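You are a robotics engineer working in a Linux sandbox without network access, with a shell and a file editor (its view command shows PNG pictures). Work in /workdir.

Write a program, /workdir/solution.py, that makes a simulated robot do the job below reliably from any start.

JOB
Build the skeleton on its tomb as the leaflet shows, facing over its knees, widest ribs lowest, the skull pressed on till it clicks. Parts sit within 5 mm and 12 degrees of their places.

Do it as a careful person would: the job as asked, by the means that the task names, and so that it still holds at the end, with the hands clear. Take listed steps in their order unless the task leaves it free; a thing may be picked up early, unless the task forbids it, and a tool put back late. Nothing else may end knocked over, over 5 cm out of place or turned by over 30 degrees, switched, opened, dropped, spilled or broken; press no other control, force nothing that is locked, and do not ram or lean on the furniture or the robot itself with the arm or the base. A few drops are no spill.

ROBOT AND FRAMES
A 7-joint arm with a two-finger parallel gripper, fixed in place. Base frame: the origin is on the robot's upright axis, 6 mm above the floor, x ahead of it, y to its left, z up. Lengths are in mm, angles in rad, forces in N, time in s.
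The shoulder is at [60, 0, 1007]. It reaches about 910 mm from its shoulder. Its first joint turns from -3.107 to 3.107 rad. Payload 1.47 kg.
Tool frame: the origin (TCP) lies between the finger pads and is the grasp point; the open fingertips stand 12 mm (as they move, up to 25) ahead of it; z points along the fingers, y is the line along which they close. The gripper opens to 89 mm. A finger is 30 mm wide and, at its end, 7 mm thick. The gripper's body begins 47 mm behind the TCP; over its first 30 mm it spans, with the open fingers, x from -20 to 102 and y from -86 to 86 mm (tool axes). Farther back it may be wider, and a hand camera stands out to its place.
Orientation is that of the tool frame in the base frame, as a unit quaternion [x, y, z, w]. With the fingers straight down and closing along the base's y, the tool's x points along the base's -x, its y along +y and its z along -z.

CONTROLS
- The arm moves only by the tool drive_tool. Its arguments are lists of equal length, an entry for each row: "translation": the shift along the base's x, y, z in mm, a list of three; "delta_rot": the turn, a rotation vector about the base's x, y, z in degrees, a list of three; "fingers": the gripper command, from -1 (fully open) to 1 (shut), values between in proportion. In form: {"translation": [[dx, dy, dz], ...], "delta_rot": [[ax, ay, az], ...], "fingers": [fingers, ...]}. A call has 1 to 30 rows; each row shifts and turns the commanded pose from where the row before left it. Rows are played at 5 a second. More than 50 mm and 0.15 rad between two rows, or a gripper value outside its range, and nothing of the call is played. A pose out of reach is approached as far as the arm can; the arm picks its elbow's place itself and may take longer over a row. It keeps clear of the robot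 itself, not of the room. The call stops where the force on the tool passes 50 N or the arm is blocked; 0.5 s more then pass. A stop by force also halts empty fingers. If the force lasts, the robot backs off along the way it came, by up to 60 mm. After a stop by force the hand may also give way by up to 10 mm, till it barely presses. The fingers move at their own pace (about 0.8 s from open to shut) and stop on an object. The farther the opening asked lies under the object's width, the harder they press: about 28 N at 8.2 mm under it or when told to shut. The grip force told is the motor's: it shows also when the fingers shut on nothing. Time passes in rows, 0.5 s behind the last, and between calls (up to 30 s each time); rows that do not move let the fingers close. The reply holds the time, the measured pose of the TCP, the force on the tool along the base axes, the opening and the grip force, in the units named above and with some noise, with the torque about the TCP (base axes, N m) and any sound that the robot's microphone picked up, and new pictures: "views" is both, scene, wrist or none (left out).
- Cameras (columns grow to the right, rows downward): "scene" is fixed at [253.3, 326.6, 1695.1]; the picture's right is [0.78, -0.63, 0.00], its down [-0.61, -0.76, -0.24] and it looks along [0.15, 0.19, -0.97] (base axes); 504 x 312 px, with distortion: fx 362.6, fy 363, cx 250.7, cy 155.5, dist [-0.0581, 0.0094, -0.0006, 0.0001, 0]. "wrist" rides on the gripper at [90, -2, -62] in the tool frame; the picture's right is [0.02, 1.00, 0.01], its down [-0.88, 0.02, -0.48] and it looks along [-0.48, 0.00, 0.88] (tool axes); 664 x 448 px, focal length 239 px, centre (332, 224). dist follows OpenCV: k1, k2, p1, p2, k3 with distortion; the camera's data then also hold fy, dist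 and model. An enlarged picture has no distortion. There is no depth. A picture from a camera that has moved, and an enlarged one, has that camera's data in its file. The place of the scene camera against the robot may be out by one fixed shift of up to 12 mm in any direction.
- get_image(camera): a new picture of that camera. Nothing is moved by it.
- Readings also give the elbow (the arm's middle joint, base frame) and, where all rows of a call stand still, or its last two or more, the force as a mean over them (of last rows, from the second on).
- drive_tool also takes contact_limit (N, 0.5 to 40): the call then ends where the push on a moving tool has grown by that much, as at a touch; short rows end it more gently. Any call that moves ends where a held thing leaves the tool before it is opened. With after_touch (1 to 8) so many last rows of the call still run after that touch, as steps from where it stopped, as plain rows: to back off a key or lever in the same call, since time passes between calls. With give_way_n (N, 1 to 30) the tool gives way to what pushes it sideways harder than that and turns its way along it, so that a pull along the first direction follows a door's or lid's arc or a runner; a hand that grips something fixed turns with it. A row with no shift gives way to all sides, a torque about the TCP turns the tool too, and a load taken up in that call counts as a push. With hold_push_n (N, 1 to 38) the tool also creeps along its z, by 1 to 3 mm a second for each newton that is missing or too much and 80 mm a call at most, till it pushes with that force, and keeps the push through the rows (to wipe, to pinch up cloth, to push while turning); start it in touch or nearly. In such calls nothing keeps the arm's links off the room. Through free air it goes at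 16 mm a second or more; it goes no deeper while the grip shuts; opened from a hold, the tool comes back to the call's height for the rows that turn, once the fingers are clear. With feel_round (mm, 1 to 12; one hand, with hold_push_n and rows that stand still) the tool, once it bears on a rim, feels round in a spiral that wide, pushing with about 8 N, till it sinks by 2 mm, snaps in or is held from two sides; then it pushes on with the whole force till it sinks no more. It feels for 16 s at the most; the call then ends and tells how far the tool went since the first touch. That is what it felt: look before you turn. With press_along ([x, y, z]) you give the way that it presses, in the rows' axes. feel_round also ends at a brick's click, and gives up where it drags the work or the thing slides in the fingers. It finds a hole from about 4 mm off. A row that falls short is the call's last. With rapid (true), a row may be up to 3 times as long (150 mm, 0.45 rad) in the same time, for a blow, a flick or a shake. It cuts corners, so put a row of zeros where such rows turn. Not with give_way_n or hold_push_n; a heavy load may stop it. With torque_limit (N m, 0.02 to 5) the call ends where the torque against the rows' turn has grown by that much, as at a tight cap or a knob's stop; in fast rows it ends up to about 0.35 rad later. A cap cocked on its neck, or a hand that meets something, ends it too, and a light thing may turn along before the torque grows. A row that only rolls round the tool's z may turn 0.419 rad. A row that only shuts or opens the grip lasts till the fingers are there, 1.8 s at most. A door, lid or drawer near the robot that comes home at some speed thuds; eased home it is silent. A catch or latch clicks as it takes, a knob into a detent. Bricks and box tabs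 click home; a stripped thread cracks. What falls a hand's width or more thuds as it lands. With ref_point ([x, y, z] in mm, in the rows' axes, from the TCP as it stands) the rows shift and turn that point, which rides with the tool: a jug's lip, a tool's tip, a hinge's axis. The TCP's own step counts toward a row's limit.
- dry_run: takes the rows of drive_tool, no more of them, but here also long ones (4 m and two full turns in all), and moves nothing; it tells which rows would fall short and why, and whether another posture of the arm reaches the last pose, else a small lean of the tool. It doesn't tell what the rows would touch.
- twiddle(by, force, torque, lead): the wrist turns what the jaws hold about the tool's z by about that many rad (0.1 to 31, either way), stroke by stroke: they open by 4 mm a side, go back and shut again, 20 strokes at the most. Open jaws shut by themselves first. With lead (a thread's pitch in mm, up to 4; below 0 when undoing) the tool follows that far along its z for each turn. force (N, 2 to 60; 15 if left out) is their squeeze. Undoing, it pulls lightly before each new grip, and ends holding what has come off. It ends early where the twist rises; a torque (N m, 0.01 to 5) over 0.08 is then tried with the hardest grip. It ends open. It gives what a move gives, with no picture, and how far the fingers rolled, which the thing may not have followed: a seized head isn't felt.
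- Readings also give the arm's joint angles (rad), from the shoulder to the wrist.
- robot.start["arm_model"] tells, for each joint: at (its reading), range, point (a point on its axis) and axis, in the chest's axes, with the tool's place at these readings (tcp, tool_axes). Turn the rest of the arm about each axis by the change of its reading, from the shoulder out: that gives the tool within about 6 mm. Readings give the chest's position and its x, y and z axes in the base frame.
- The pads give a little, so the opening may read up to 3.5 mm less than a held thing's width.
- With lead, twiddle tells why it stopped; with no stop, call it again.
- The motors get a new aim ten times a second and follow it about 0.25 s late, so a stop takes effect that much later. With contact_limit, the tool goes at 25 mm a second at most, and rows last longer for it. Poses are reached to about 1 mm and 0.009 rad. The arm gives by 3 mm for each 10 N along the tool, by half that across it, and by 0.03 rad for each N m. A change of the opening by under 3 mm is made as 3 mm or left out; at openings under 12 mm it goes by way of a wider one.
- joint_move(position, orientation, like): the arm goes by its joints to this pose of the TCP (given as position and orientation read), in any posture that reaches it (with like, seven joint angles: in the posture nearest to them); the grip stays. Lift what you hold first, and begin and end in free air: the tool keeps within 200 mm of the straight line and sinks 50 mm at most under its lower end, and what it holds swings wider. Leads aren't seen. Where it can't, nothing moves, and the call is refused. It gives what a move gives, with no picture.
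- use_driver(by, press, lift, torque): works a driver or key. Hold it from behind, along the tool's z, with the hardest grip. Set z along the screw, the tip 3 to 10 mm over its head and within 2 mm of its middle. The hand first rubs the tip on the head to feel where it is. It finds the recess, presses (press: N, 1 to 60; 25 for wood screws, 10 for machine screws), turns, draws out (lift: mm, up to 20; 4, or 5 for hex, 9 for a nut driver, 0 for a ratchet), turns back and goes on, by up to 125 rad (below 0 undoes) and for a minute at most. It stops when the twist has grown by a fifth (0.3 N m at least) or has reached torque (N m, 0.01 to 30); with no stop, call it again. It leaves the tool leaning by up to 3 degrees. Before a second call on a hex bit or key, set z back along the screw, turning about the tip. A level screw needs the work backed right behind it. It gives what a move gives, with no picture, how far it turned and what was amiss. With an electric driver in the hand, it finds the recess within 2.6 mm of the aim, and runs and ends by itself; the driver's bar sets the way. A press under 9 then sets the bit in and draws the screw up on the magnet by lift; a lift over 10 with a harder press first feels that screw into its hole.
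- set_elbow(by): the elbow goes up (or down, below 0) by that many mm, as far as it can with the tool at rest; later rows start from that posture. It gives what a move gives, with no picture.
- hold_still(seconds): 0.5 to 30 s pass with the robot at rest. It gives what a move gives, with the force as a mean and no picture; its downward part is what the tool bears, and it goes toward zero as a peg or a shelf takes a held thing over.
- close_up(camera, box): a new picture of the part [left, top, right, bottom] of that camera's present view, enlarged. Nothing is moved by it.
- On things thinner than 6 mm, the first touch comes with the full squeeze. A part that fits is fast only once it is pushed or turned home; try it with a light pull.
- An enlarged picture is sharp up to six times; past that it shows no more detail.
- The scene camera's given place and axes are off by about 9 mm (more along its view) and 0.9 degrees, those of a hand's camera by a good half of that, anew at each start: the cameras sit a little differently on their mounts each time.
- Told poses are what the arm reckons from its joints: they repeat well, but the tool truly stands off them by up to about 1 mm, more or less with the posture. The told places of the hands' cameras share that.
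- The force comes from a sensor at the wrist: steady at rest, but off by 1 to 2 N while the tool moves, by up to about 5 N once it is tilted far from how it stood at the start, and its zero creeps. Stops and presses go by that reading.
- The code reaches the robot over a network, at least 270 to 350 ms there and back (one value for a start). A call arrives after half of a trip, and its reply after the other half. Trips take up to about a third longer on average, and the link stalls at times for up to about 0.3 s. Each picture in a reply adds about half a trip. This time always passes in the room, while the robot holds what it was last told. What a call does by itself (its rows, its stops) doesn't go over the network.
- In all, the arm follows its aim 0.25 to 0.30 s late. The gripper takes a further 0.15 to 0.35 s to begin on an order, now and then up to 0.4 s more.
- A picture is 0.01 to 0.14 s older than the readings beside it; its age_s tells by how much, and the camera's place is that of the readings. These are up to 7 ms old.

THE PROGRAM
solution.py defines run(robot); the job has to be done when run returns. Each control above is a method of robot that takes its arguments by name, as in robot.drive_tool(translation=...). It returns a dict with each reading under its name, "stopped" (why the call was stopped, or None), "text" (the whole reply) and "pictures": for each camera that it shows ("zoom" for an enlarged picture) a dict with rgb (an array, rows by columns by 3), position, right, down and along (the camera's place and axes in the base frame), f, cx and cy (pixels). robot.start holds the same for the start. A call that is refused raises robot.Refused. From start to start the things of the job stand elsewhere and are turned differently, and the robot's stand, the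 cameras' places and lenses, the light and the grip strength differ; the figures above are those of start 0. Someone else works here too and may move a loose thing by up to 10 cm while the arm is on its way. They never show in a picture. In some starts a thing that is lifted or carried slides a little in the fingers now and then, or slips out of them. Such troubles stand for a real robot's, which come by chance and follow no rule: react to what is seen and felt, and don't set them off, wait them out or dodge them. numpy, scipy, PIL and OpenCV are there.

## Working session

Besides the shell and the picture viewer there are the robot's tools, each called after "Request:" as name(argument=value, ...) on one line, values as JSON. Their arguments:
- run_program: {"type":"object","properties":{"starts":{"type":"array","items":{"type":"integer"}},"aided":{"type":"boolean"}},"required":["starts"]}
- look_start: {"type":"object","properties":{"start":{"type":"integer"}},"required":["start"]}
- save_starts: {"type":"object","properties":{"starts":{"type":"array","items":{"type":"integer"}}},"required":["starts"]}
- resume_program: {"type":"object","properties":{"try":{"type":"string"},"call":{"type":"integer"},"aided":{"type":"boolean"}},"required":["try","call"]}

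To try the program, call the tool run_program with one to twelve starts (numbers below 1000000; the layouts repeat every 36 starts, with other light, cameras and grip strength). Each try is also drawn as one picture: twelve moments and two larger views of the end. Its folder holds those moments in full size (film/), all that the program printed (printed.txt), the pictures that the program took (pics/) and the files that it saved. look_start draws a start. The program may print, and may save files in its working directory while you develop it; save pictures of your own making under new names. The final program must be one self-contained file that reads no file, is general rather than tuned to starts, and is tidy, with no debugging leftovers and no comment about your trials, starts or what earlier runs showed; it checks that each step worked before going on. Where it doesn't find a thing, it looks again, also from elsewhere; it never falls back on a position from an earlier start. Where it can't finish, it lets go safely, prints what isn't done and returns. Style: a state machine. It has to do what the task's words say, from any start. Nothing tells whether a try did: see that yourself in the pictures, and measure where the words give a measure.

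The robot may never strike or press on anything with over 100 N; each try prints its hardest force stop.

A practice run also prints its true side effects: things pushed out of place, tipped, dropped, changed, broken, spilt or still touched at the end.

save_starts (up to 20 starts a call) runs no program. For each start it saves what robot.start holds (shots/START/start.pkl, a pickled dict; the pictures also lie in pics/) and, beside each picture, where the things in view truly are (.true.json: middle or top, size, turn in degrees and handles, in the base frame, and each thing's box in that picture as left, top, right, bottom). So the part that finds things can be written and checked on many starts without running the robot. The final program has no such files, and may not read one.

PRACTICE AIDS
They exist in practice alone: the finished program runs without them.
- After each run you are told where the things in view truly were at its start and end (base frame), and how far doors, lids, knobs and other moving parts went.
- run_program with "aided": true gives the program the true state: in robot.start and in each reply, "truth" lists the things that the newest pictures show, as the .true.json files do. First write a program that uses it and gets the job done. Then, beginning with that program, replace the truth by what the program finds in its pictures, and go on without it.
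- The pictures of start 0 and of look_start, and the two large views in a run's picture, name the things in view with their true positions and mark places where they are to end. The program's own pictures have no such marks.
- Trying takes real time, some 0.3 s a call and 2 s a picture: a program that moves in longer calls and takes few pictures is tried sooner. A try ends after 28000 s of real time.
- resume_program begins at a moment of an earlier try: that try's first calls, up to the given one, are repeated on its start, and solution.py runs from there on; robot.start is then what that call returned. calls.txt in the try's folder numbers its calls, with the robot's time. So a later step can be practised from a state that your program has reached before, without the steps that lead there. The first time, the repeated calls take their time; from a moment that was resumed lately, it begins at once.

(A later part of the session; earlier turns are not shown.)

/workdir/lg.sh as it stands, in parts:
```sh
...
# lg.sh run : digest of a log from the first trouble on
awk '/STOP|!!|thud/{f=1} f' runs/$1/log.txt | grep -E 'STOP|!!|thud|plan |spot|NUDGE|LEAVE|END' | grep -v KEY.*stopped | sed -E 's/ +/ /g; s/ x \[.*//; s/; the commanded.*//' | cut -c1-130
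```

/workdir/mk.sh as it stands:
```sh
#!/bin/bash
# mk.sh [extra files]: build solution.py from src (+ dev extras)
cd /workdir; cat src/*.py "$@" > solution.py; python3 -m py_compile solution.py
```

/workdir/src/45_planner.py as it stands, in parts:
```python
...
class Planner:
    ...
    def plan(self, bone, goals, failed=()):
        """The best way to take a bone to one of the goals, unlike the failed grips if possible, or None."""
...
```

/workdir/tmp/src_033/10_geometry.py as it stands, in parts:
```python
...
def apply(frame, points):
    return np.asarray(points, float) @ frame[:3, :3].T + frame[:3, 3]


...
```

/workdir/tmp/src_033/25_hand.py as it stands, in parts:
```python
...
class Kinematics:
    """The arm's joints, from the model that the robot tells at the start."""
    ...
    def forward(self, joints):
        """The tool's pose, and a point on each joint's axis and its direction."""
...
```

View /workdir/tmp/m.png

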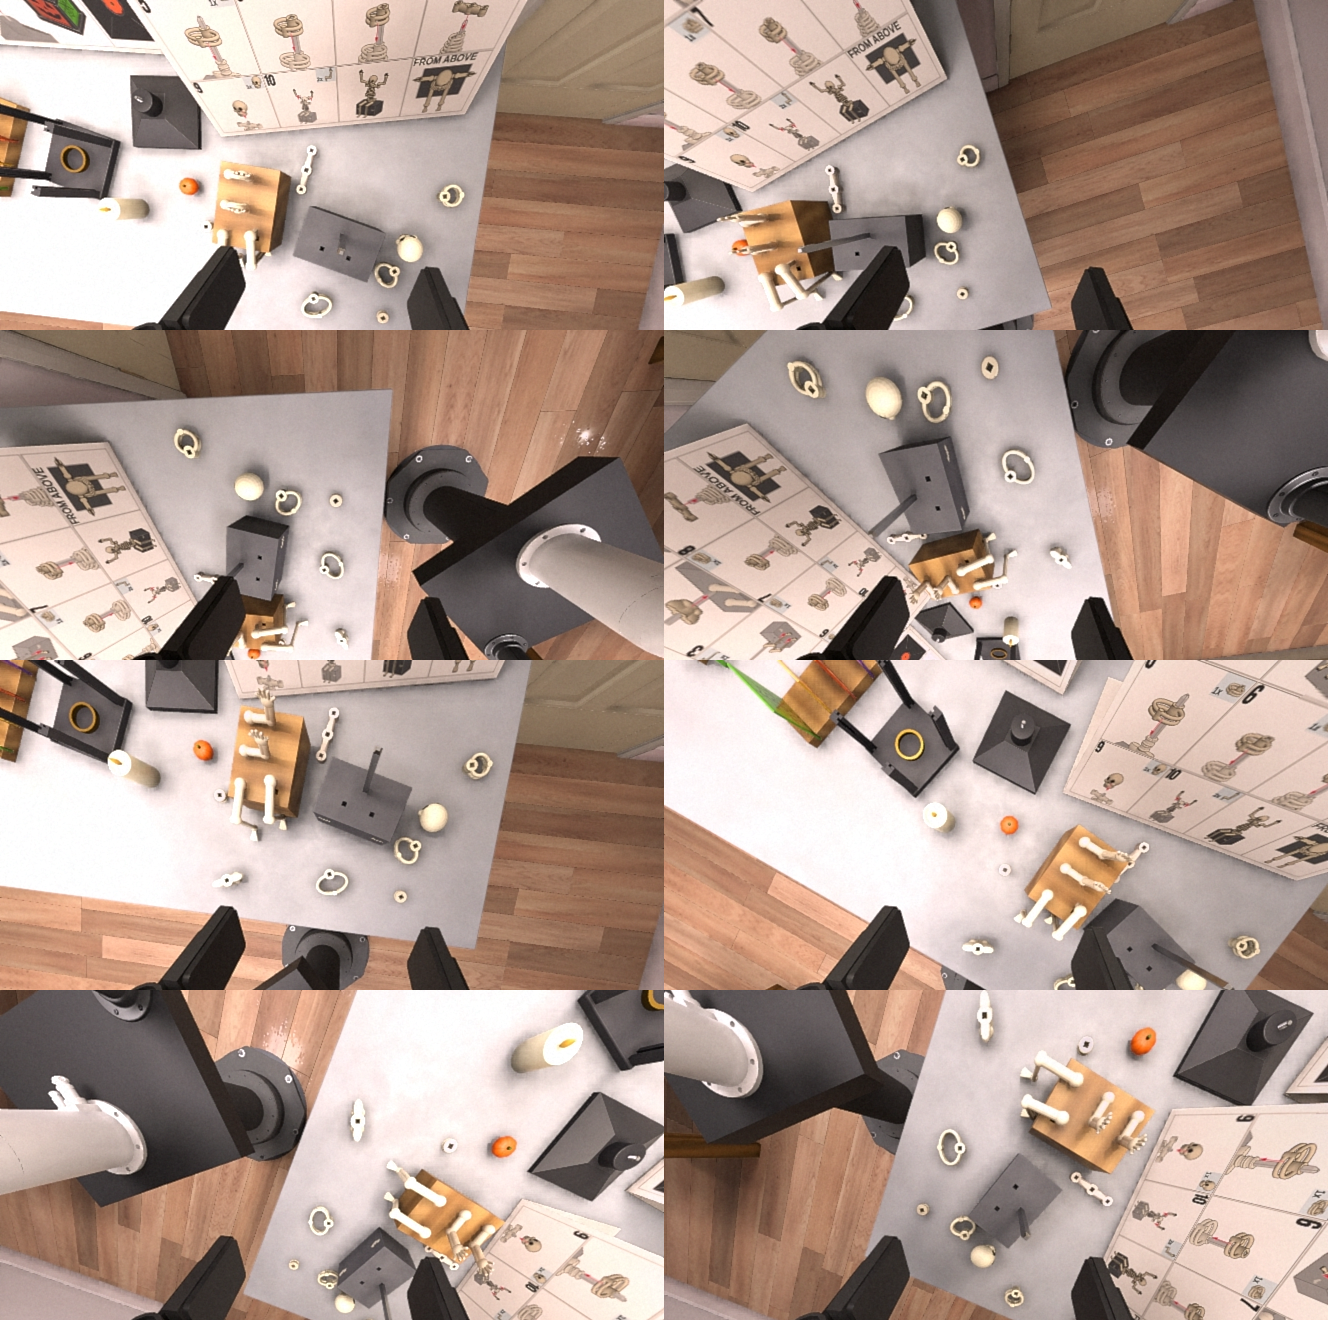

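```bash
cd /workdir && cat > dev/rv.py <<'E'
import pickle,cv2,numpy as np,sys
d=pickle.load(open(f'/workdir/runs/{sys.argv[1]}/round{sys.argv[2]}.pkl','rb'))
ims=[cv2.imdecode(v['jpg'],1)[:,:,::-1] for v in d['views']]
if len(sys.argv)>3: ims=[ims[int(i)] for i in sys.argv[3:]]
ims=[im[:330] for im in ims]
while len(ims)%2: ims.append(ims[0]*0)
cv2.imwrite('/workdir/tmp/m.png',np.vstack([np.hstack(ims[i:i+2]) for i in range(0,len(ims),2)]))
E
python3 dev/rv.py 035_start47 3
```

```text
(no output)
```

View /workdir/tmp/m.png

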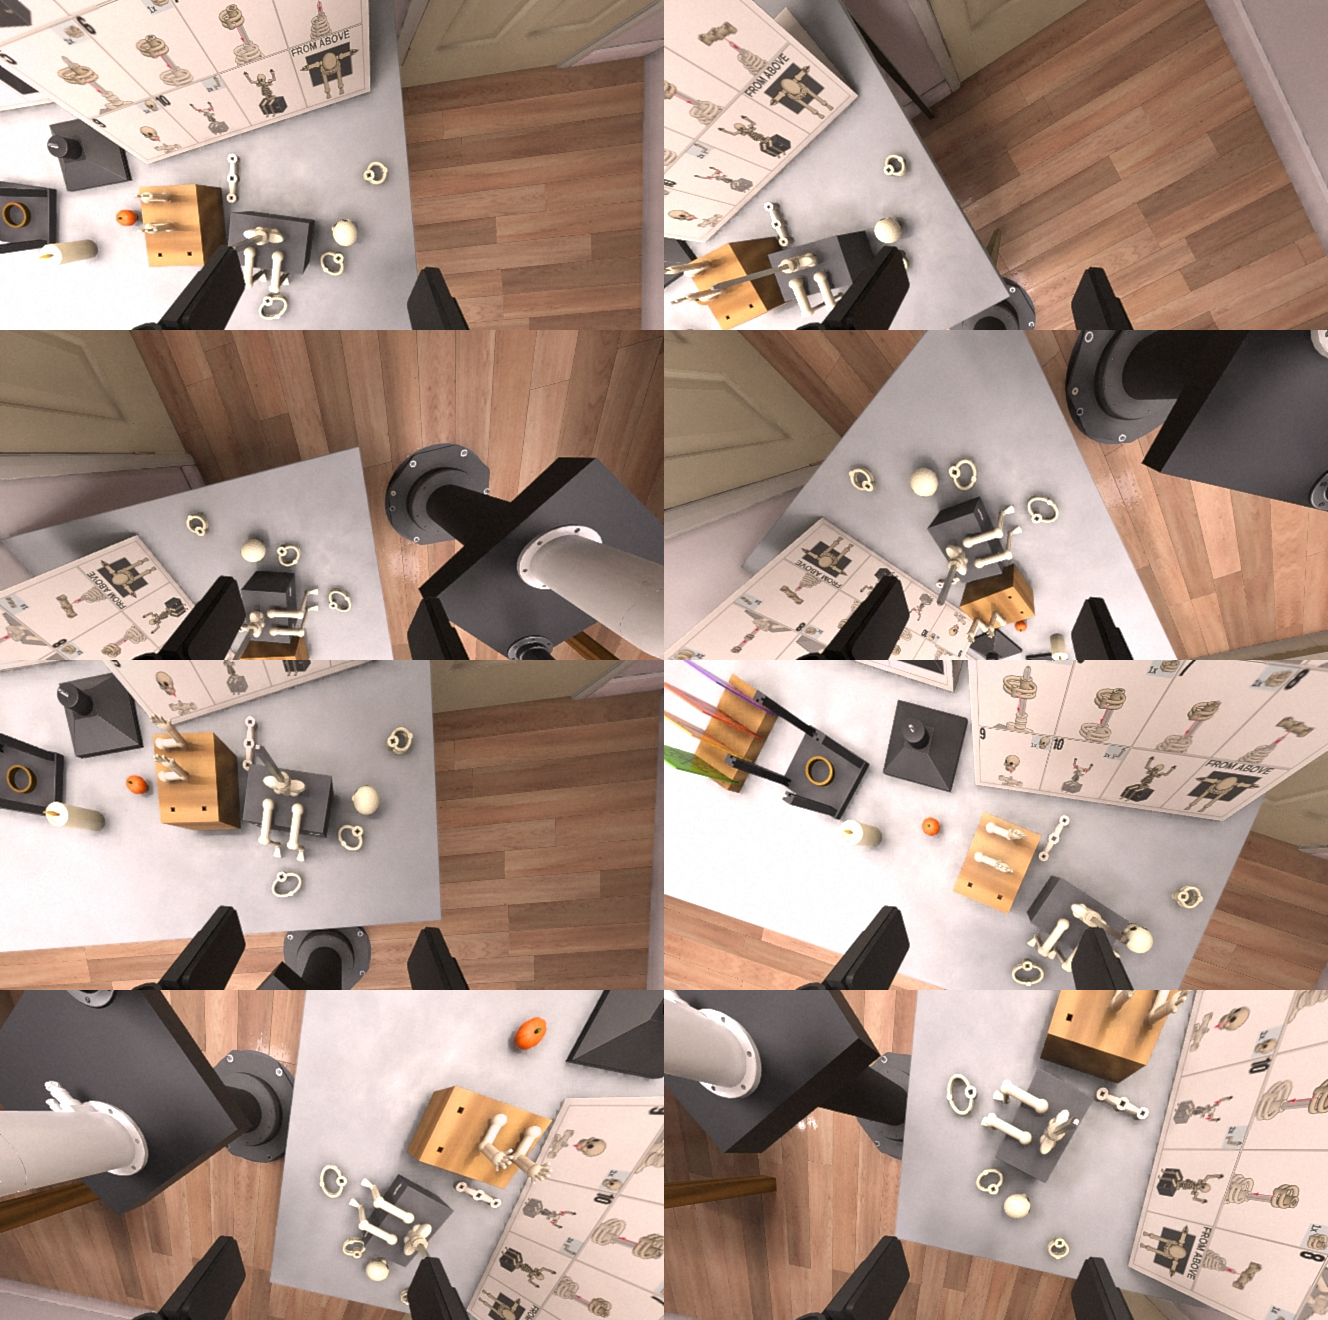

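```bash
cd /workdir && python3 - <<'E'
import cv2,numpy as np
a=[cv2.imread(f'runs/035_start47/film/{n}.png') for n in ('00_0s','07_767s')]
print(a[0].shape)
cv2.imwrite('tmp/m.png',np.vstack([cv2.resize(x[20:300,:380],None,fx=2.6,fy=2.6,interpolation=cv2.INTER_CUBIC) for x in a]))
E
```

```text
(400, 640, 3)
```

View /workdir/tmp/m.png

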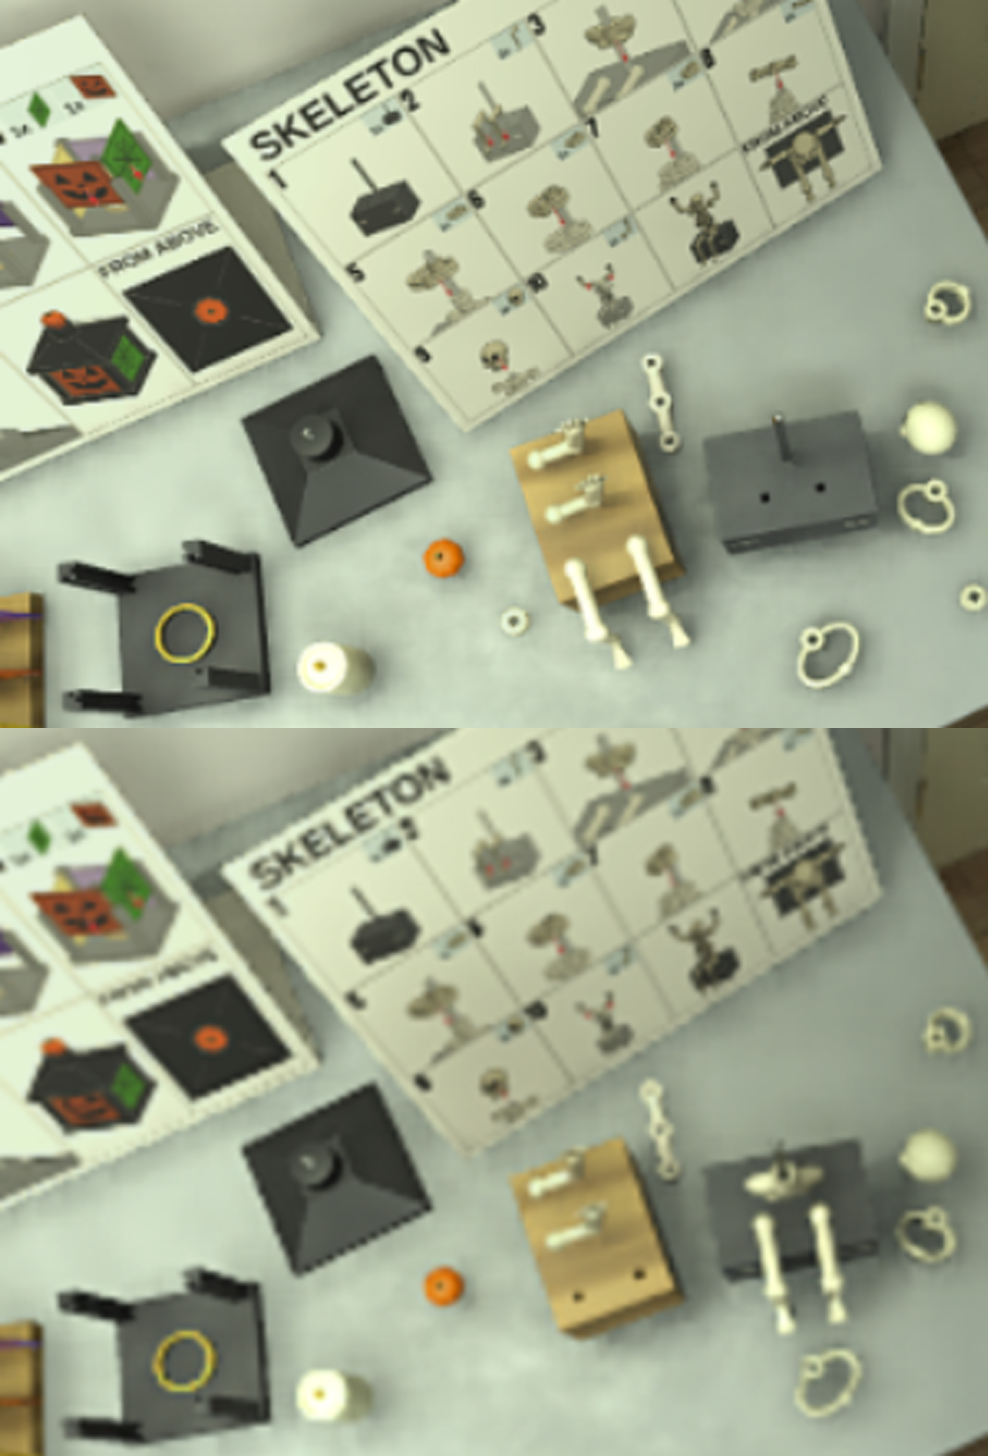

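```bash
cd /workdir && cat > dev/slips.py <<'E'
import re,glob,sys,numpy as np
num=lambda s:np.array([float(x) for x in re.findall(r'-?\d+\.?\d*',s)])
for f in sorted(glob.glob('/workdir/runs/0*/log.txt')):
    if int(f.split('/')[3][:3])<int(sys.argv[1]): continue
    L=open(f).read().split('\n');plan=state=''
    for i,l in enumerate(L):
        if l.startswith('   plan'): plan=l
        if l.startswith('['): state=l.split('] ')[1].split()[0]
        if 'STOP' in l and 'left the tool' in l and 'INJ' not in l:
            nm=plan.split('plan ')[1].split(' w ')[0];lean=re.search(r'lean (\S+)',plan)[1];mid=num(re.search(r'mid (\[.*?\])',plan)[1])
            tr=next((x for x in L[i:i+6] if 'travel' in x),'');tr=re.search(r'travel (.*?) lean',tr)[1] if tr else ''
            er=next((x for x in L[i:i+6] if 'drive False' in x),'');er=num(re.search(r'err (\[.*?\])',er)[1]).round() if er else ''
            found=''
            for x in L[i:i+150]:
                m=re.match(r'   spot \[.*?\] (.*?) (\d\.\d\d) (\[.*?\]) yaw \S+ lean (\d+)',x)
                if m and m[1]==nm and float(m[2])>.5: found=f'{num(m[3]).round()} L{m[4]}';break
                if x.startswith('   plan'): break
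            print(f.split('/')[3],state,nm[:8],lean,mid[0],re.search(r'row (\d+)',l)[1] if 'row' in l else '',re.sub(r'\. ?',' ',tr),er,'=>',found)
E
python3 dev/slips.py 20 | sed -E 's/\.( |\])/\1/g; s/ +/ /g'
```

```text
024_start2 CARRY middle r 5/5 0.0 [554 173 776 ] -> [605 288 952 ] => [593 263 740] L90
024_start2 CARRY skull 0/0 0.0 [411 334 789 ] -> [607 288 964 ] => 
026_start2 CARRY arm 3/1 0.0 21 [403 499 870 ] -> [595 377 978 ] [-38 24 -0] => [477 425 738] L90
026_start2 CARRY arm 4/4 0.0 5 [436 331 777 ] -> [436 312 773 ] [0 5 1] => [425 360 738] L90
028_start15 CARRY vertebra 45/45 -12.0 4 [276 265 785 ] -> [128 536 949 ] [ 28 -54 -50] => [146 476 745] L90
031_start15 CARRY shoulder 5/5 -5.0 6 [435 235 783 ] -> [115 524 946 ] [ 22 -98 -2] => [135 416 734] L0
031_start15 CARRY shoulder 5/5 -5.0 9 [137 418 782 ] -> [178 591 945 ] [-21 -20 -1] => [155 437 734] L0
031_start18 CARRY narrow r 5/5 0.0 6 [210 444 788 ] -> [364 371 967 ] [-127 60 -62] => [267 425 742] L0
031_start18 GRIP skull 5/5 -5.0 4 [0 0 1] => [316 289 742] L0
031_start18 CARRY skull 5/5 -5.0 3 [316 278 809 ] -> [408 370 989 ] [ -0 -0 -33] => [316 289 742] L0
031_start2 CARRY narrow r 0/0 0.0 5 [425 182 776 ] -> [611 289 951 ] [-22 -2 -1] => [503 182 731] L0
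031_start2 CARRY arm 3/1 0.0 7 [379 460 872 ] -> [667 221 978 ] [1 0 0] => [561 203 738] L89
031_start2 CARRY arm 29/60 12.0 1 [597 172 780 ] -> [554 323 961 ] [ 3 -12 -0] => [634 173 738] L90
031_start20 CARRY arm 56/56 5.0 4 [467 598 864 ] -> [396 395 960 ] [ 0 -0 0] => [276 652 752] L90
031_start22 CARRY pelvis 35/35 -5.0 12 [617 218 787 ] -> [489 363 962 ] [ 0 -1 -0] => 
032_start22 CARRY middle r 5/5 0.0 5 [313 503 782 ] -> [497 306 955 ] [-137 29 -61] => [360 332 769] L90
032_start36 CARRY vertebra 40/40 -9.0 3 [298 520 784 ] -> [418 477 949 ] [ 1 -0 0] => [248 514 734] L0
032_start36 CARRY vertebra 30/30 -9.0 8 [246 514 785 ] -> [393 506 949 ] [-100 6 -19] => [336 539 743] L90
032_start37 CARRY pelvis 35/35 -5.0 8 [430 273 785 ] -> [308 408 969 ] [-0 0 0] => [407 221 746] L91
032_start40 CARRY vertebra 40/40 -9.0 9 [667 331 782 ] -> [541 371 961 ] [ 95 -31 -17] => [638 321 732] L0
032_start43 CARRY vertebra 40/40 -9.0 7 [499 420 793 ] -> [243 424 975 ] [9 0 0] => [359 425 740] L1
032_start47 CARRY pelvis 40/40 -5.0 3 [161 433 789 ] -> [474 354 968 ] [-0 1 0] => [133 458 751] L92
032_start47 CARRY pelvis 40/40 -5.0 1 [185 463 790 ] -> [417 441 969 ] [-29 23 0] => [217 448 739] L0
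032_start47 CARRY wide rib 25/25 -9.0 5 [322 315 788 ] -> [411 428 966 ] [-134 -41 -80] => [288 399 739] L0
032_start47 CARRY shoulder 10/10 0.0 8 [466 526 788 ] -> [476 353 966 ] [40 65 -1] => [591 480 739] L0
035_start36 CARRY leg 8/5 -5.0 2 [254 609 849 ] -> [352 488 853 ] [0 0 1] => [269 626 815] L19
035_start38 CARRY arm 3/0 0.0 1 [379 460 871 ] -> [667 221 977 ] [-87 106 0] => [523 293 763] L75
035_start40 CARRY vertebra 35/35 -9.0 6 [668 333 783 ] -> [544 375 962 ] [ 95 -33 -70] => [639 339 732] L0
035_start43 CARRY narrow r 5/5 0.0 7 [429 224 788 ] -> [281 403 969 ] [ 88 -109 -69] => [328 289 741] L0
035_start47 GRIP leg 8/5 -5.0 5 [ 1 -1 0] => [343 484 827] L18
035_start47 CARRY vertebra 30/30 -9.0 7 [408 218 790 ] -> [426 391 968 ] [-0 -0 -0] => 
035_start51 INSERT leg 8/5 0.0 2 [-0 -0 -0] => [ 49 635 743] L91
035_start51 CARRY leg 1/1 12.0 22 [107 662 782 ] -> [469 441 775 ] [-0 1 1] => [370 396 742] L91
035_start51 CARRY vertebra 40/40 -9.0 9 [280 268 786 ] -> [117 554 948 ] [ 6 -7 0] => [248 218 735] L0
035_start51 CARRY vertebra 30/30 -9.0 13 [144 337 786 ] -> [129 573 949 ] [-33 -54 -1] => [ 48 521 735] L0
035_start51 CARRY arm 3/0 0.0 4 [313 537 868 ] -> [201 617 966 ] [ 50 -35 -1] => [187 477 742] L89
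035_start54 CARRY vertebra 40/40 -9.0 10 [467 301 792 ] -> [404 353 972 ] [ 37 -30 0] => 
```

```bash
cd /workdir && cat > dev/x_watch.py <<'E'


def run(robot):
    print(robot.start["position"])
    for i in range(8):
        r = robot.get_image(camera="scene" if i % 2 else "wrist")
        print(r.get("time"), [(t["name"], t["centre"]) for t in r["truth"] if t["name"] == "vertebra"])
E
./mk.sh dev/x_watch.py; grep -n -A22 '^TOMB\b\|^TOP' src/22_kit.py | head -70; grep -n -B2 -A12 '^VERTEBRA' src/22_kit.py
```

```text
5:TOP = 70.0
6-POST = np.array([0.0, 14.0, 179.0])
7-PEG_LENGTH = 13.0
8-THINNEST = 10.0  # the pads come no closer than this on any part of a bone
9-CRANIUM = (0.0, -3.1, 27.0)
10-HOLDER_SOCKETS = np.array([(24, -43.7, TOP), (-24, -43.7, TOP), (-26, 0.4, TOP), (-26, 44.5, TOP)])
11-
12-
13-def tomb_shape():
14-    foot, neck, tip = square(0, 14, TOP, 3.5), square(0, 14, POST[2] - 3.8, 3.5), square(*POST, 1.8)
15-    rims = box_rims(0, 0, 60, 40, 0, TOP) + [socket(x, -14, TOP, 3.2) for x in (21, -21)]
16-    rims += [Rim(np.array([foot[k], neck[k]]), [heading(90 * k), heading(90 * k + 90)]) for k in range(4)]
17-    return Shape([block(box_corners((-60, -40, 0), (60, 40, TOP)), traced=False),
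18-                  block(np.r_[foot, neck, tip], traced=False)], rims + [Rim(tip, [UP], weight=3.0)])
19-
20-
21-def holder_shape(sockets=()):
22-    return Shape([block(box_corners((-45, -62.5, 0), (45, 62.5, TOP)), traced=False)],
23-                 box_rims(0, 0, 45, 62.5, 0, TOP) + [socket(*mouth, 3.4) for mouth in sockets])
24-
25-
26-def peg():
27-    return block(np.r_[square(0, 0, 2, 3.04), square(0, 0, 2 - PEG_LENGTH, 3.04), square(0, 0, -PEG_LENGTH, 2.0)])
--
147:TOMB, HOLDER, HOLDER_BLOCK = tomb_shape(), holder_shape(HOLDER_SOCKETS), holder_shape()
148-LEG = Kind("leg", leg_shape(), LEG_HOLDS, (0, 1, 1), tumbles_about="x", pegged=True)
149-ARM = Kind("arm", arm_shape(), ARM_HOLDS, (-1, 0, 1), tumbles_about="y", pegged=True)
150-PELVIS = Kind("pelvis", pelvis_shape(), [Hold((0, 0, 14), Y), Hold((0, 0, 16), X, 1)], UP, (0, 180), "x")
151-VERTEBRA = Kind("vertebra", vertebra_shape(), [Hold((0, 0, 9), heading(angle)) for angle in range(0, 180, 15)],
152-                UP, (0, 90, 180, 270), reversible=True)
153-WIDE_RIBS = rib_kind("wide rib ring", 26.3, 17.0)
154-MIDDLE_RIBS = rib_kind("middle rib ring", 21.3, 15.5)
155-NARROW_RIBS = rib_kind("narrow rib ring", 16.3, 14.0)
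156-SHOULDERS = Kind("shoulder bone", shoulder_shape(), SHOULDER_HOLDS, UP, (0, 180), "x", reversible=True)
157-SKULL = Kind("skull", skull_shape(), skull_holds(), (0, -1, 0.8), tumbles_about="any")
158-
159-# The leaflet's steps: each bone and its place on the tomb.
160-STEPS = [(LEG, standing((21, -14, TOP), 0)), (LEG, standing((-21, -14, TOP), 0))]
161-STEPS += [(kind, shift(0, POST[1], TOP + height)) for kind, height in (
162-    (PELVIS, 0), (VERTEBRA, 20), (VERTEBRA, 31), (WIDE_RIBS, 42), (MIDDLE_RIBS, 56), (NARROW_RIBS, 70),
163-    (SHOULDERS, 84), (SKULL, 97))]
164-STEPS += [(ARM, standing((34, POST[1], TOP + 97), 0)), (ARM, standing((-34, POST[1], TOP + 97), 180))]
165-
166-
167-def step_of(kind):
168-    return [kind for kind, _ in STEPS].index(kind)
169-
149-ARM = Kind("arm", arm_shape(), ARM_HOLDS, (-1, 0, 1), tumbles_about="y", pegged=True)
150-PELVIS = Kind("pelvis", pelvis_shape(), [Hold((0, 0, 14), Y), Hold((0, 0, 16), X, 1)], UP, (0, 180), "x")
151:VERTEBRA = Kind("vertebra", vertebra_shape(), [Hold((0, 0, 9), heading(angle)) for angle in range(0, 180, 15)],
152-                UP, (0, 90, 180, 270), reversible=True)
153-WIDE_RIBS = rib_kind("wide rib ring", 26.3, 17.0)
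154-MIDDLE_RIBS = rib_kind("middle rib ring", 21.3, 15.5)
155-NARROW_RIBS = rib_kind("narrow rib ring", 16.3, 14.0)
156-SHOULDERS = Kind("shoulder bone", shoulder_shape(), SHOULDER_HOLDS, UP, (0, 180), "x", reversible=True)
157-SKULL = Kind("skull", skull_shape(), skull_holds(), (0, -1, 0.8), tumbles_about="any")
158-
159-# The leaflet's steps: each bone and its place on the tomb.
160-STEPS = [(LEG, standing((21, -14, TOP), 0)), (LEG, standing((-21, -14, TOP), 0))]
161-STEPS += [(kind, shift(0, POST[1], TOP + height)) for kind, height in (
162-    (PELVIS, 0), (VERTEBRA, 20), (VERTEBRA, 31), (WIDE_RIBS, 42), (MIDDLE_RIBS, 56), (NARROW_RIBS, 70),
163-    (SHOULDERS, 84), (SKULL, 97))]
```

Request:
resume_program(try="035_start47", call=327, aided=true)

```text
start 47: the program ran to its end; ended at 615 s after 8 calls; force stops 0; side effects: none; picture: runs/036_start47/film.png
truly, at the start (base frame, mm): stone tomb middle [434.0, 389.0, 833.0], turned -57.0 degrees; pelvis middle [168.0, 430.0, 750.0], turned 162.0 degrees; vertebra middle [249.0, 560.0, 745.0], turned -34.0 degrees; vertebra middle [407.0, 219.0, 745.0], turned -96.0 degrees; wide rib ring middle [321.0, 314.0, 747.0], turned -20.0 degrees; middle rib ring middle [465.0, 281.0, 747.0], turned -97.0 degrees; narrow rib ring middle [637.0, 329.0, 747.0], turned 57.0 degrees; shoulder bone middle [464.0, 523.0, 746.0], turned -144.0 degrees; skeleton leg middle [279.0, 490.0, 786.0], turned -48.0 degrees; skeleton arm middle [352.0, 528.0, 839.0], turned -48.0 degrees; skeleton leg middle [313.0, 453.0, 786.0], turned -48.0 degrees; skeleton arm middle [386.0, 559.0, 839.0], turned -48.0 degrees; skull middle [523.0, 302.0, 763.0], turned 157.0 degrees
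truly, at the end (base frame, mm): stone tomb middle [434.0, 389.0, 833.0], turned -57.0 degrees; pelvis middle [447.0, 398.0, 823.0], turned -58.0 degrees; vertebra middle [447.0, 398.0, 839.0], turned -58.0 degrees; wide rib ring middle [321.0, 314.0, 747.0], turned -20.0 degrees; middle rib ring middle [465.0, 281.0, 747.0], turned -97.0 degrees; narrow rib ring middle [637.0, 329.0, 747.0], turned 57.0 degrees; shoulder bone middle [464.0, 523.0, 746.0], turned -144.0 degrees; skeleton leg middle [405.0, 345.0, 786.0], turned -57.0 degrees; skeleton arm middle [353.0, 528.0, 839.0], turned -47.0 degrees; skeleton leg middle [381.0, 382.0, 786.0], turned -57.0 degrees; skeleton arm middle [386.0, 559.0, 839.0], turned -47.0 degrees; skull middle [523.0, 302.0, 763.0], turned 157.0 degrees; limb holder middle [355.0, 525.0, 776.0], turned -47.0 degrees; pumpkin knob middle [274.0, 636.0, 754.0], turned 174.0 degrees; skeleton leaflet middle [614.0, 632.0, 876.0], turned -34.0 degrees
[410.5, 238.3, 814.9]
None [('vertebra', [447.0, 398.0, 839.0]), ('vertebra', [401.0, 114.0, 750.0])]
None [('vertebra', [447.0, 398.0, 839.0]), ('vertebra', [351.0, 56.0, 20.0])]
None [('vertebra', [447.0, 398.0, 839.0])]
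None [('vertebra', [447.0, 398.0, 839.0])]
None [('vertebra', [447.0, 398.0, 839.0])]
None [('vertebra', [447.0, 398.0, 839.0])]
None [('vertebra', [447.0, 398.0, 839.0])]
None [('vertebra', [447.0, 398.0, 839.0])]
```

```bash
cd /workdir && cat > dev/slips2.py <<'E'
from lib import *
import re
num=lambda s:np.array([float(x) for x in re.findall(r'-?\d+\.?\d*',s)])
K=Kinematics(pickle.load(open('/workdir/shots/0/start.pkl','rb')))
for f in sorted(glob.glob('/workdir/runs/0*/log.txt')):
    if int(f.split('/')[3][:3])<int(sys.argv[1]): continue
    L=open(f).read().split('\n');plan=state=''
    for i,l in enumerate(L):
        if l.startswith('   plan'): plan=l
        if 'STOP' in l and 'left the tool' in l and 'INJ' not in l:
            nm=plan.split('plan ')[1].split(' w ')[0]
            tr=next((x for x in L[i:i+6] if 'travel' in x),'')
            if not tr or nm in('leg','arm'): continue
            T=K.forward(num(re.search(r'got (\[.*?\])',tr)[1]))[0];p0=num(re.search(r'travel (\[.*?\])',tr)[1]);mid=num(re.search(r'mid (\[.*?\])',plan)[1])
            found=None
            for x in L[i:i+150]:
                m=re.match(r'   spot \[.*?\] (.*?) (\d\.\d\d) (\[.*?\]) yaw \S+ lean (\d+)',x)
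                if m and m[1]==nm and float(m[2])>.5: found=num(m[3]);break
                if x.startswith('   plan'): break
            P=apply(T,mid)
            print(f.split('/')[3],nm[:8],'from',(p0-T[:3,3]).round(),'at',P.round(),'z',T[:2,2],'=>',found is not None and ((found-P).round(),m[4]))
E
cd dev; python3 slips2.py 24 | sed -E 's/\.( |\]|,)/\1/g; s/ +/ /g; s/array//'; grep -n -A8 'def vertebra_shape' ../src/22_kit.py
```

```text
024_start2 middle r from [ -41 -88 -210] at [596 261 970] z [0.07 0.01] => (([ -3, 1, -230]), '90')
024_start2 skull from [ -66 6 -213] at [477 327 992] z [-0.01 -0.02] => False
028_start15 vertebra from [ 118 -219 -117] at [162 487 881] z [0.49 0.52] => (([ -16, -11, -136]), '90')
031_start15 shoulder from [ 297 -189 -157] at [136 422 921] z [0.06 0.05] => (([ -1, -6, -186]), '0')
031_start15 shoulder from [-24 -21 -75] at [160 435 837] z [0.01 0.03] => (([ -6, 3, -102]), '0')
031_start18 narrow r from [ -28 11 -121] at [239 434 892] z [0.09 0.03] => (([ 28, -9, -150]), '0')
031_start18 skull from [ -0 1 -42] at [316 284 833] z [-0.01 0.09] => (([ 0, 5, -91]), '0')
031_start2 narrow r from [-123 -13 3] at [548 195 757] z [ 0.01 -0.01] => (([-45, -13, -26]), '0')
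031_start22 pelvis from [ -3 -37 -100] at [614 249 872] z [-0.3 -0.07] => False
032_start22 middle r from [ -47 169 -110] at [361 335 876] z [0.06 0.06] => (([ -1, -3, -107]), '90')
032_start36 vertebra from [ 9 -3 -50] at [285 527 812] z [-0.14 0.52] => (([-37, -12, -78]), '0')
032_start36 vertebra from [ -51 5 -144] at [300 509 907] z [0.5 0.04] => (([ 36, 29, -164]), '90')
032_start37 pelvis from [ 14 -13 -24] at [416 280 793] z [ 0.3 -0.35] => (([ -8, -59, -47]), '91')
032_start40 vertebra from [ 28 -7 -165] at [640 344 926] z [0.16 0.63] => (([ -2, -23, -194]), '0')
032_start43 vertebra from [108 -2 -49] at [388 417 821] z [ 0.04 -0.58] => (([-29, 8, -81]), '1')
032_start47 pelvis from [ 1 -2 -53] at [166 433 826] z [ 0.61 -0.18] => (([-33, 25, -75]), '92')
032_start47 pelvis from [-28 25 -1] at [220 441 776] z [0.66 0.21] => (([ -4, 7, -37]), '0')
032_start47 wide rib from [ 44 -71 -96] at [277 386 864] z [ 0.23 -0.36] => (([ 10, 13, -125]), '0')
032_start47 shoulder from [ -50 109 -178] at [514 420 946] z [-0.09 0.14] => (([ 77, 61, -206]), '0')
035_start40 vertebra from [ 31 -11 -109] at [638 348 870] z [0.13 0.56] => (([ 1, -9, -138]), '0')
035_start43 narrow r from [ 60 -71 -112] at [367 295 883] z [-0.09 -0.02] => (([ -39, -6, -141]), '0')
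035_start47 vertebra from [ -1 -24 -24] at [411 230 796] z [ 0.31 -0.19] => False
035_start51 vertebra from [ 22 -42 -51] at [254 299 818] z [-0.45 -0.21] => (([ -6, -81, -83]), '0')
035_start51 vertebra from [ 47 -185 -165] at [ 99 521 929] z [ 0.36 -0.33] => (([ -51, 0, -194]), '0')
035_start54 vertebra from [ 26 -20 -179] at [440 326 950] z [-0.19 0.61] => False
53:def vertebra_shape():
54-    flanges = [Solid(((0, 0, z), (9.2, 9.2, 0)), ((0, 0, z + 1.5), (10.3, 10.3, 0)), ((0, 0, z + 3), (9.2, 9.2, 0)))
55-               for z in (0, 8)]
56-    return Shape(flanges + [drum(0, 0, 0, 11, 8)], bore(0, 11, 3.75) + [arc(0, 0, 11, 9.2)])
57-
58-
59-def rib_shape(half_width, half_depth):
60-    ring = circle(20) * (half_width, half_depth) - (0, half_depth)
61-    solids = [rod((*p, z), (*q, z), 2.55) for z in (3, 11) for p, q in zip(ring, np.roll(ring, 1, 0))]
```

```bash
cd /workdir && grep -n -E 'find_tomb|!!|plan |SURVEY|STOP' runs/035_start40/log.txt | sed -E 's/ +/ /g; s/ x \[.*//; s/; the commanded.*//' | cut -c1-150 | head -90; grep -B7 -m2 'met something' runs/035_start40/log.txt | cut -c1-200
```

```text
1:[0s c0] SURVEY step 0
13: fit#1 find_tomb tomb 0.85 d [ 0.1 0.1 -0.2] r [0. 0. 0.] s 1.0457
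38: plan leg w 12.0 mid [-5. 0. 18.2] lean 8/5 sw 0.0/0.0 aside 15 to 1 cost 2.57
63: plan leg w 11.9 mid [ 0. 0. 18.7] lean 1/5 sw 0.0/0.0 aside 15 to 0 cost 1.27
227: plan pelvis w 21.5 mid [-5. 0. 16.] lean 35/35 sw 0.0/1.5 aside 42 to 2 cost 3.36
252: plan vertebra w 21.5 mid [-9. 0. 19.6] lean 35/35 sw 0.0/0.0 aside 22 to 3 cost 3.15
260: STOP stopped in row 6: the held thing left the tool
264: !! Setback('the bone has slipped out')
268:[394s c186] SURVEY step 3
278: fit#173 find_tomb tomb 0.91 d [-0.2 0.1 0. ] r [ 0. 0. -0.] 
291: plan vertebra w 21.5 mid [-9. 0. 19.6] lean 35/35 sw 0.0/0.0 aside 22 to 3 cost 3.17
595: plan vertebra w 21.5 mid [-9. 0. 20.1] lean 50/50 sw -0.7/0.0 aside 26 to 4 cost 4.48
602: !! Setback('the fingers met something on their way to the vertebra')
606:[602s c287] SURVEY step 4
615: fit#465 find_tomb tomb 0.85 d [0. 0.1 0. ] r [ 0. 0. -0.] 
628: plan vertebra w 21.5 mid [-9. 0. 20.1] lean 55/55 sw -0.7/0.0 aside 25 to 4 cost 4.70
635: !! Setback('the fingers met something on their way to the vertebra')
639:[718s c351] SURVEY step 4
649: fit#470 find_tomb tomb 0.91 d [-0.1 0. 0. ] r [0. 0. 0.] 
661: plan vertebra w 21.5 mid [-9. 0. 20.1] lean 50/50 sw -0.7/0.0 aside 26 to 4 cost 6.46
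668: !! Setback('the fingers met something on their way to the vertebra')
672:[838s c418] SURVEY step 4
681: fit#475 find_tomb tomb 0.88 d [-0.1 0.1 0. ] r [ 0. 0. -0.1] 
694: plan vertebra w 21.5 mid [-9. 0. 20.1] lean 55/55 sw -0.7/0.0 aside 25 to 4 cost 6.72
701: !! Setback('the fingers met something on their way to the vertebra')
705:[950s c482] SURVEY step 4
715: fit#480 find_tomb tomb 0.92 d [ 0. -0. 0.] r [ 0. 0. -0.1] 
727: plan vertebra w 21.5 mid [-9. 0. 20.] lean 60/60 sw 0.0/0.0 aside 24 to 4 cost 7.49
1033: plan wide rib ring w 48.6 mid [-5. 0. 18.] lean 20/20 sw 0.0/0.0 aside 43 to 5 cost 2.89
1057: plan middle rib ring w 49.9 mid [ 0. 0. 15.9] lean 5/5 sw 0.0/0.0 aside 42 to 6 cost 2.01
1081: plan narrow rib ring w 39.0 mid [ 0. 0. 17.2] lean 5/5 sw 0.0/0.0 aside 15 to 7 cost 2.01
1105: plan shoulder bone w 18.3 mid [-5. 0. 18.8] lean 5/5 sw 0.0/0.0 aside 50 to 8 cost 2.39
1112: !! Setback('the fingers met something on their way to the shoulder bone')
1116:[1295s c658] SURVEY step 8
1126: fit#799 find_tomb tomb 0.92 d [-0.1 0.1 0. ] r [0. 0. 0.] 
1139: plan shoulder bone w 18.3 mid [-5. 0. 18.8] lean 5/5 sw 0.0/0.0 aside 50 to 8 cost 2.29
1163: plan skull w 41.8 mid [0. 0. 9.7] lean 0/0 sw 0.0/0.0 aside 29 to 9 cost 0.69
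1170: !! Setback('the fingers did not close on the skull')
1174:[1467s c753] SURVEY step 9
1183: fit#813 find_tomb tomb 0.86 d [0.1 0.1 0. ] r [ 0. 0. -0.] 
1196: plan skull w 41.8 mid [0. 0. 9.7] lean 20/20 sw 0.0/0.0 aside 21 to 9 cost 1.04
1226: plan arm w 10.6 mid [ 0. 0. 13.9] lean 23/20 sw 0.0/0.0 aside 18 to 10 cost 6.07
1253: plan arm w 10.6 mid [ 5. 0. 10.9] lean 2/5 sw 0.0/0.0 aside 0 to 11 cost 4.79
1318: !! Setback('the arm does not go home')
1325:[1896s c967] SURVEY step 11
1335: fit#869 find_tomb tomb 0.96 d [ 0. -0.1 0. ] r [0. 0. 0.1] 
1363: plan arm w 13.1 mid [ 0. 0. 21.8] lean 5/5 sw 0.0/0.0 aside 15 to None cost 19.02
1382: plan arm w 12.7 mid [12. 0. 20.8] lean 30/61 sw 0.0/0.0 aside 39 to None cost 11.68
1475: !! Setback('the arm is no longer as it was')
1479:[2108s c1081] SURVEY step 11
1488: fit#970 find_tomb tomb 0.88 d [0. 0.2 0. ] r [ 0. 0. -0.1] 
1506: plan arm w 11.6 mid [ 0. 0. 10.9] lean 27/30 sw 0.0/0.0 aside 0 to 11 cost 3.79
   plan vertebra w 21.5 mid [-9.   0.  20.1] lean 50/50 sw -0.7/0.0 aside 26 to 4 cost 4.48 x [ 0.5 -0.5  0.8]
[576s c277] APPROACH step 4
     travel [485. 398. 942.] -> [416. 471. 796.] lean 50 (-0.7,) want [ 1.62  0.6  -0.7   2.11  2.46  0.47 -2.27] got [ 1.65  0.61 -0.73  2.12  2.46  0.48 -2.25] c282
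   fit#464 measure_loose vertebra 0.93 d [-0.  -0.1  0.1] r [ 0.   0.  -0.3] 
[592s c283] GRIP step 4
   KEY c284 stopped in row 11 : the force on the tool changed by as much as was asked; the commanded pose now lies on the row's line, as far along as the tool got
   drive False err [ -5.  -10.3  10. ] F [-0.7 -1.6  0.4] op 32.5
  !! Setback('the fingers met something on their way to the vertebra')
--
   plan vertebra w 21.5 mid [-9.   0.  20.1] lean 55/55 sw -0.7/0.0 aside 25 to 4 cost 4.70 x [0.4 0.4 0.8]
[691s c342] APPROACH step 4
     travel [ 222.  311. 1046.] -> [414. 467. 792.] lean 55 (-0.7,) want [ 1.61  0.59 -0.7   2.17  2.63  0.58 -2.44] got [ 1.58  0.58 -0.67  2.17  2.64  0.57 -2.46] c346
   fit#469 measure_loose vertebra 0.92 d [-0.3 -0.1  0.1] r [ 0.   0.  -0.1] 
[707s c347] GRIP step 4
   KEY c348 stopped in row 11 : the force on the tool changed by as much as was asked; the commanded pose now lies on the row's line, as far along as the tool got
   drive False err [-3.2 -6.3  5.4] F [-0.7 -1.6  0.4] op 32.5
  !! Setback('the fingers met something on their way to the vertebra')
```

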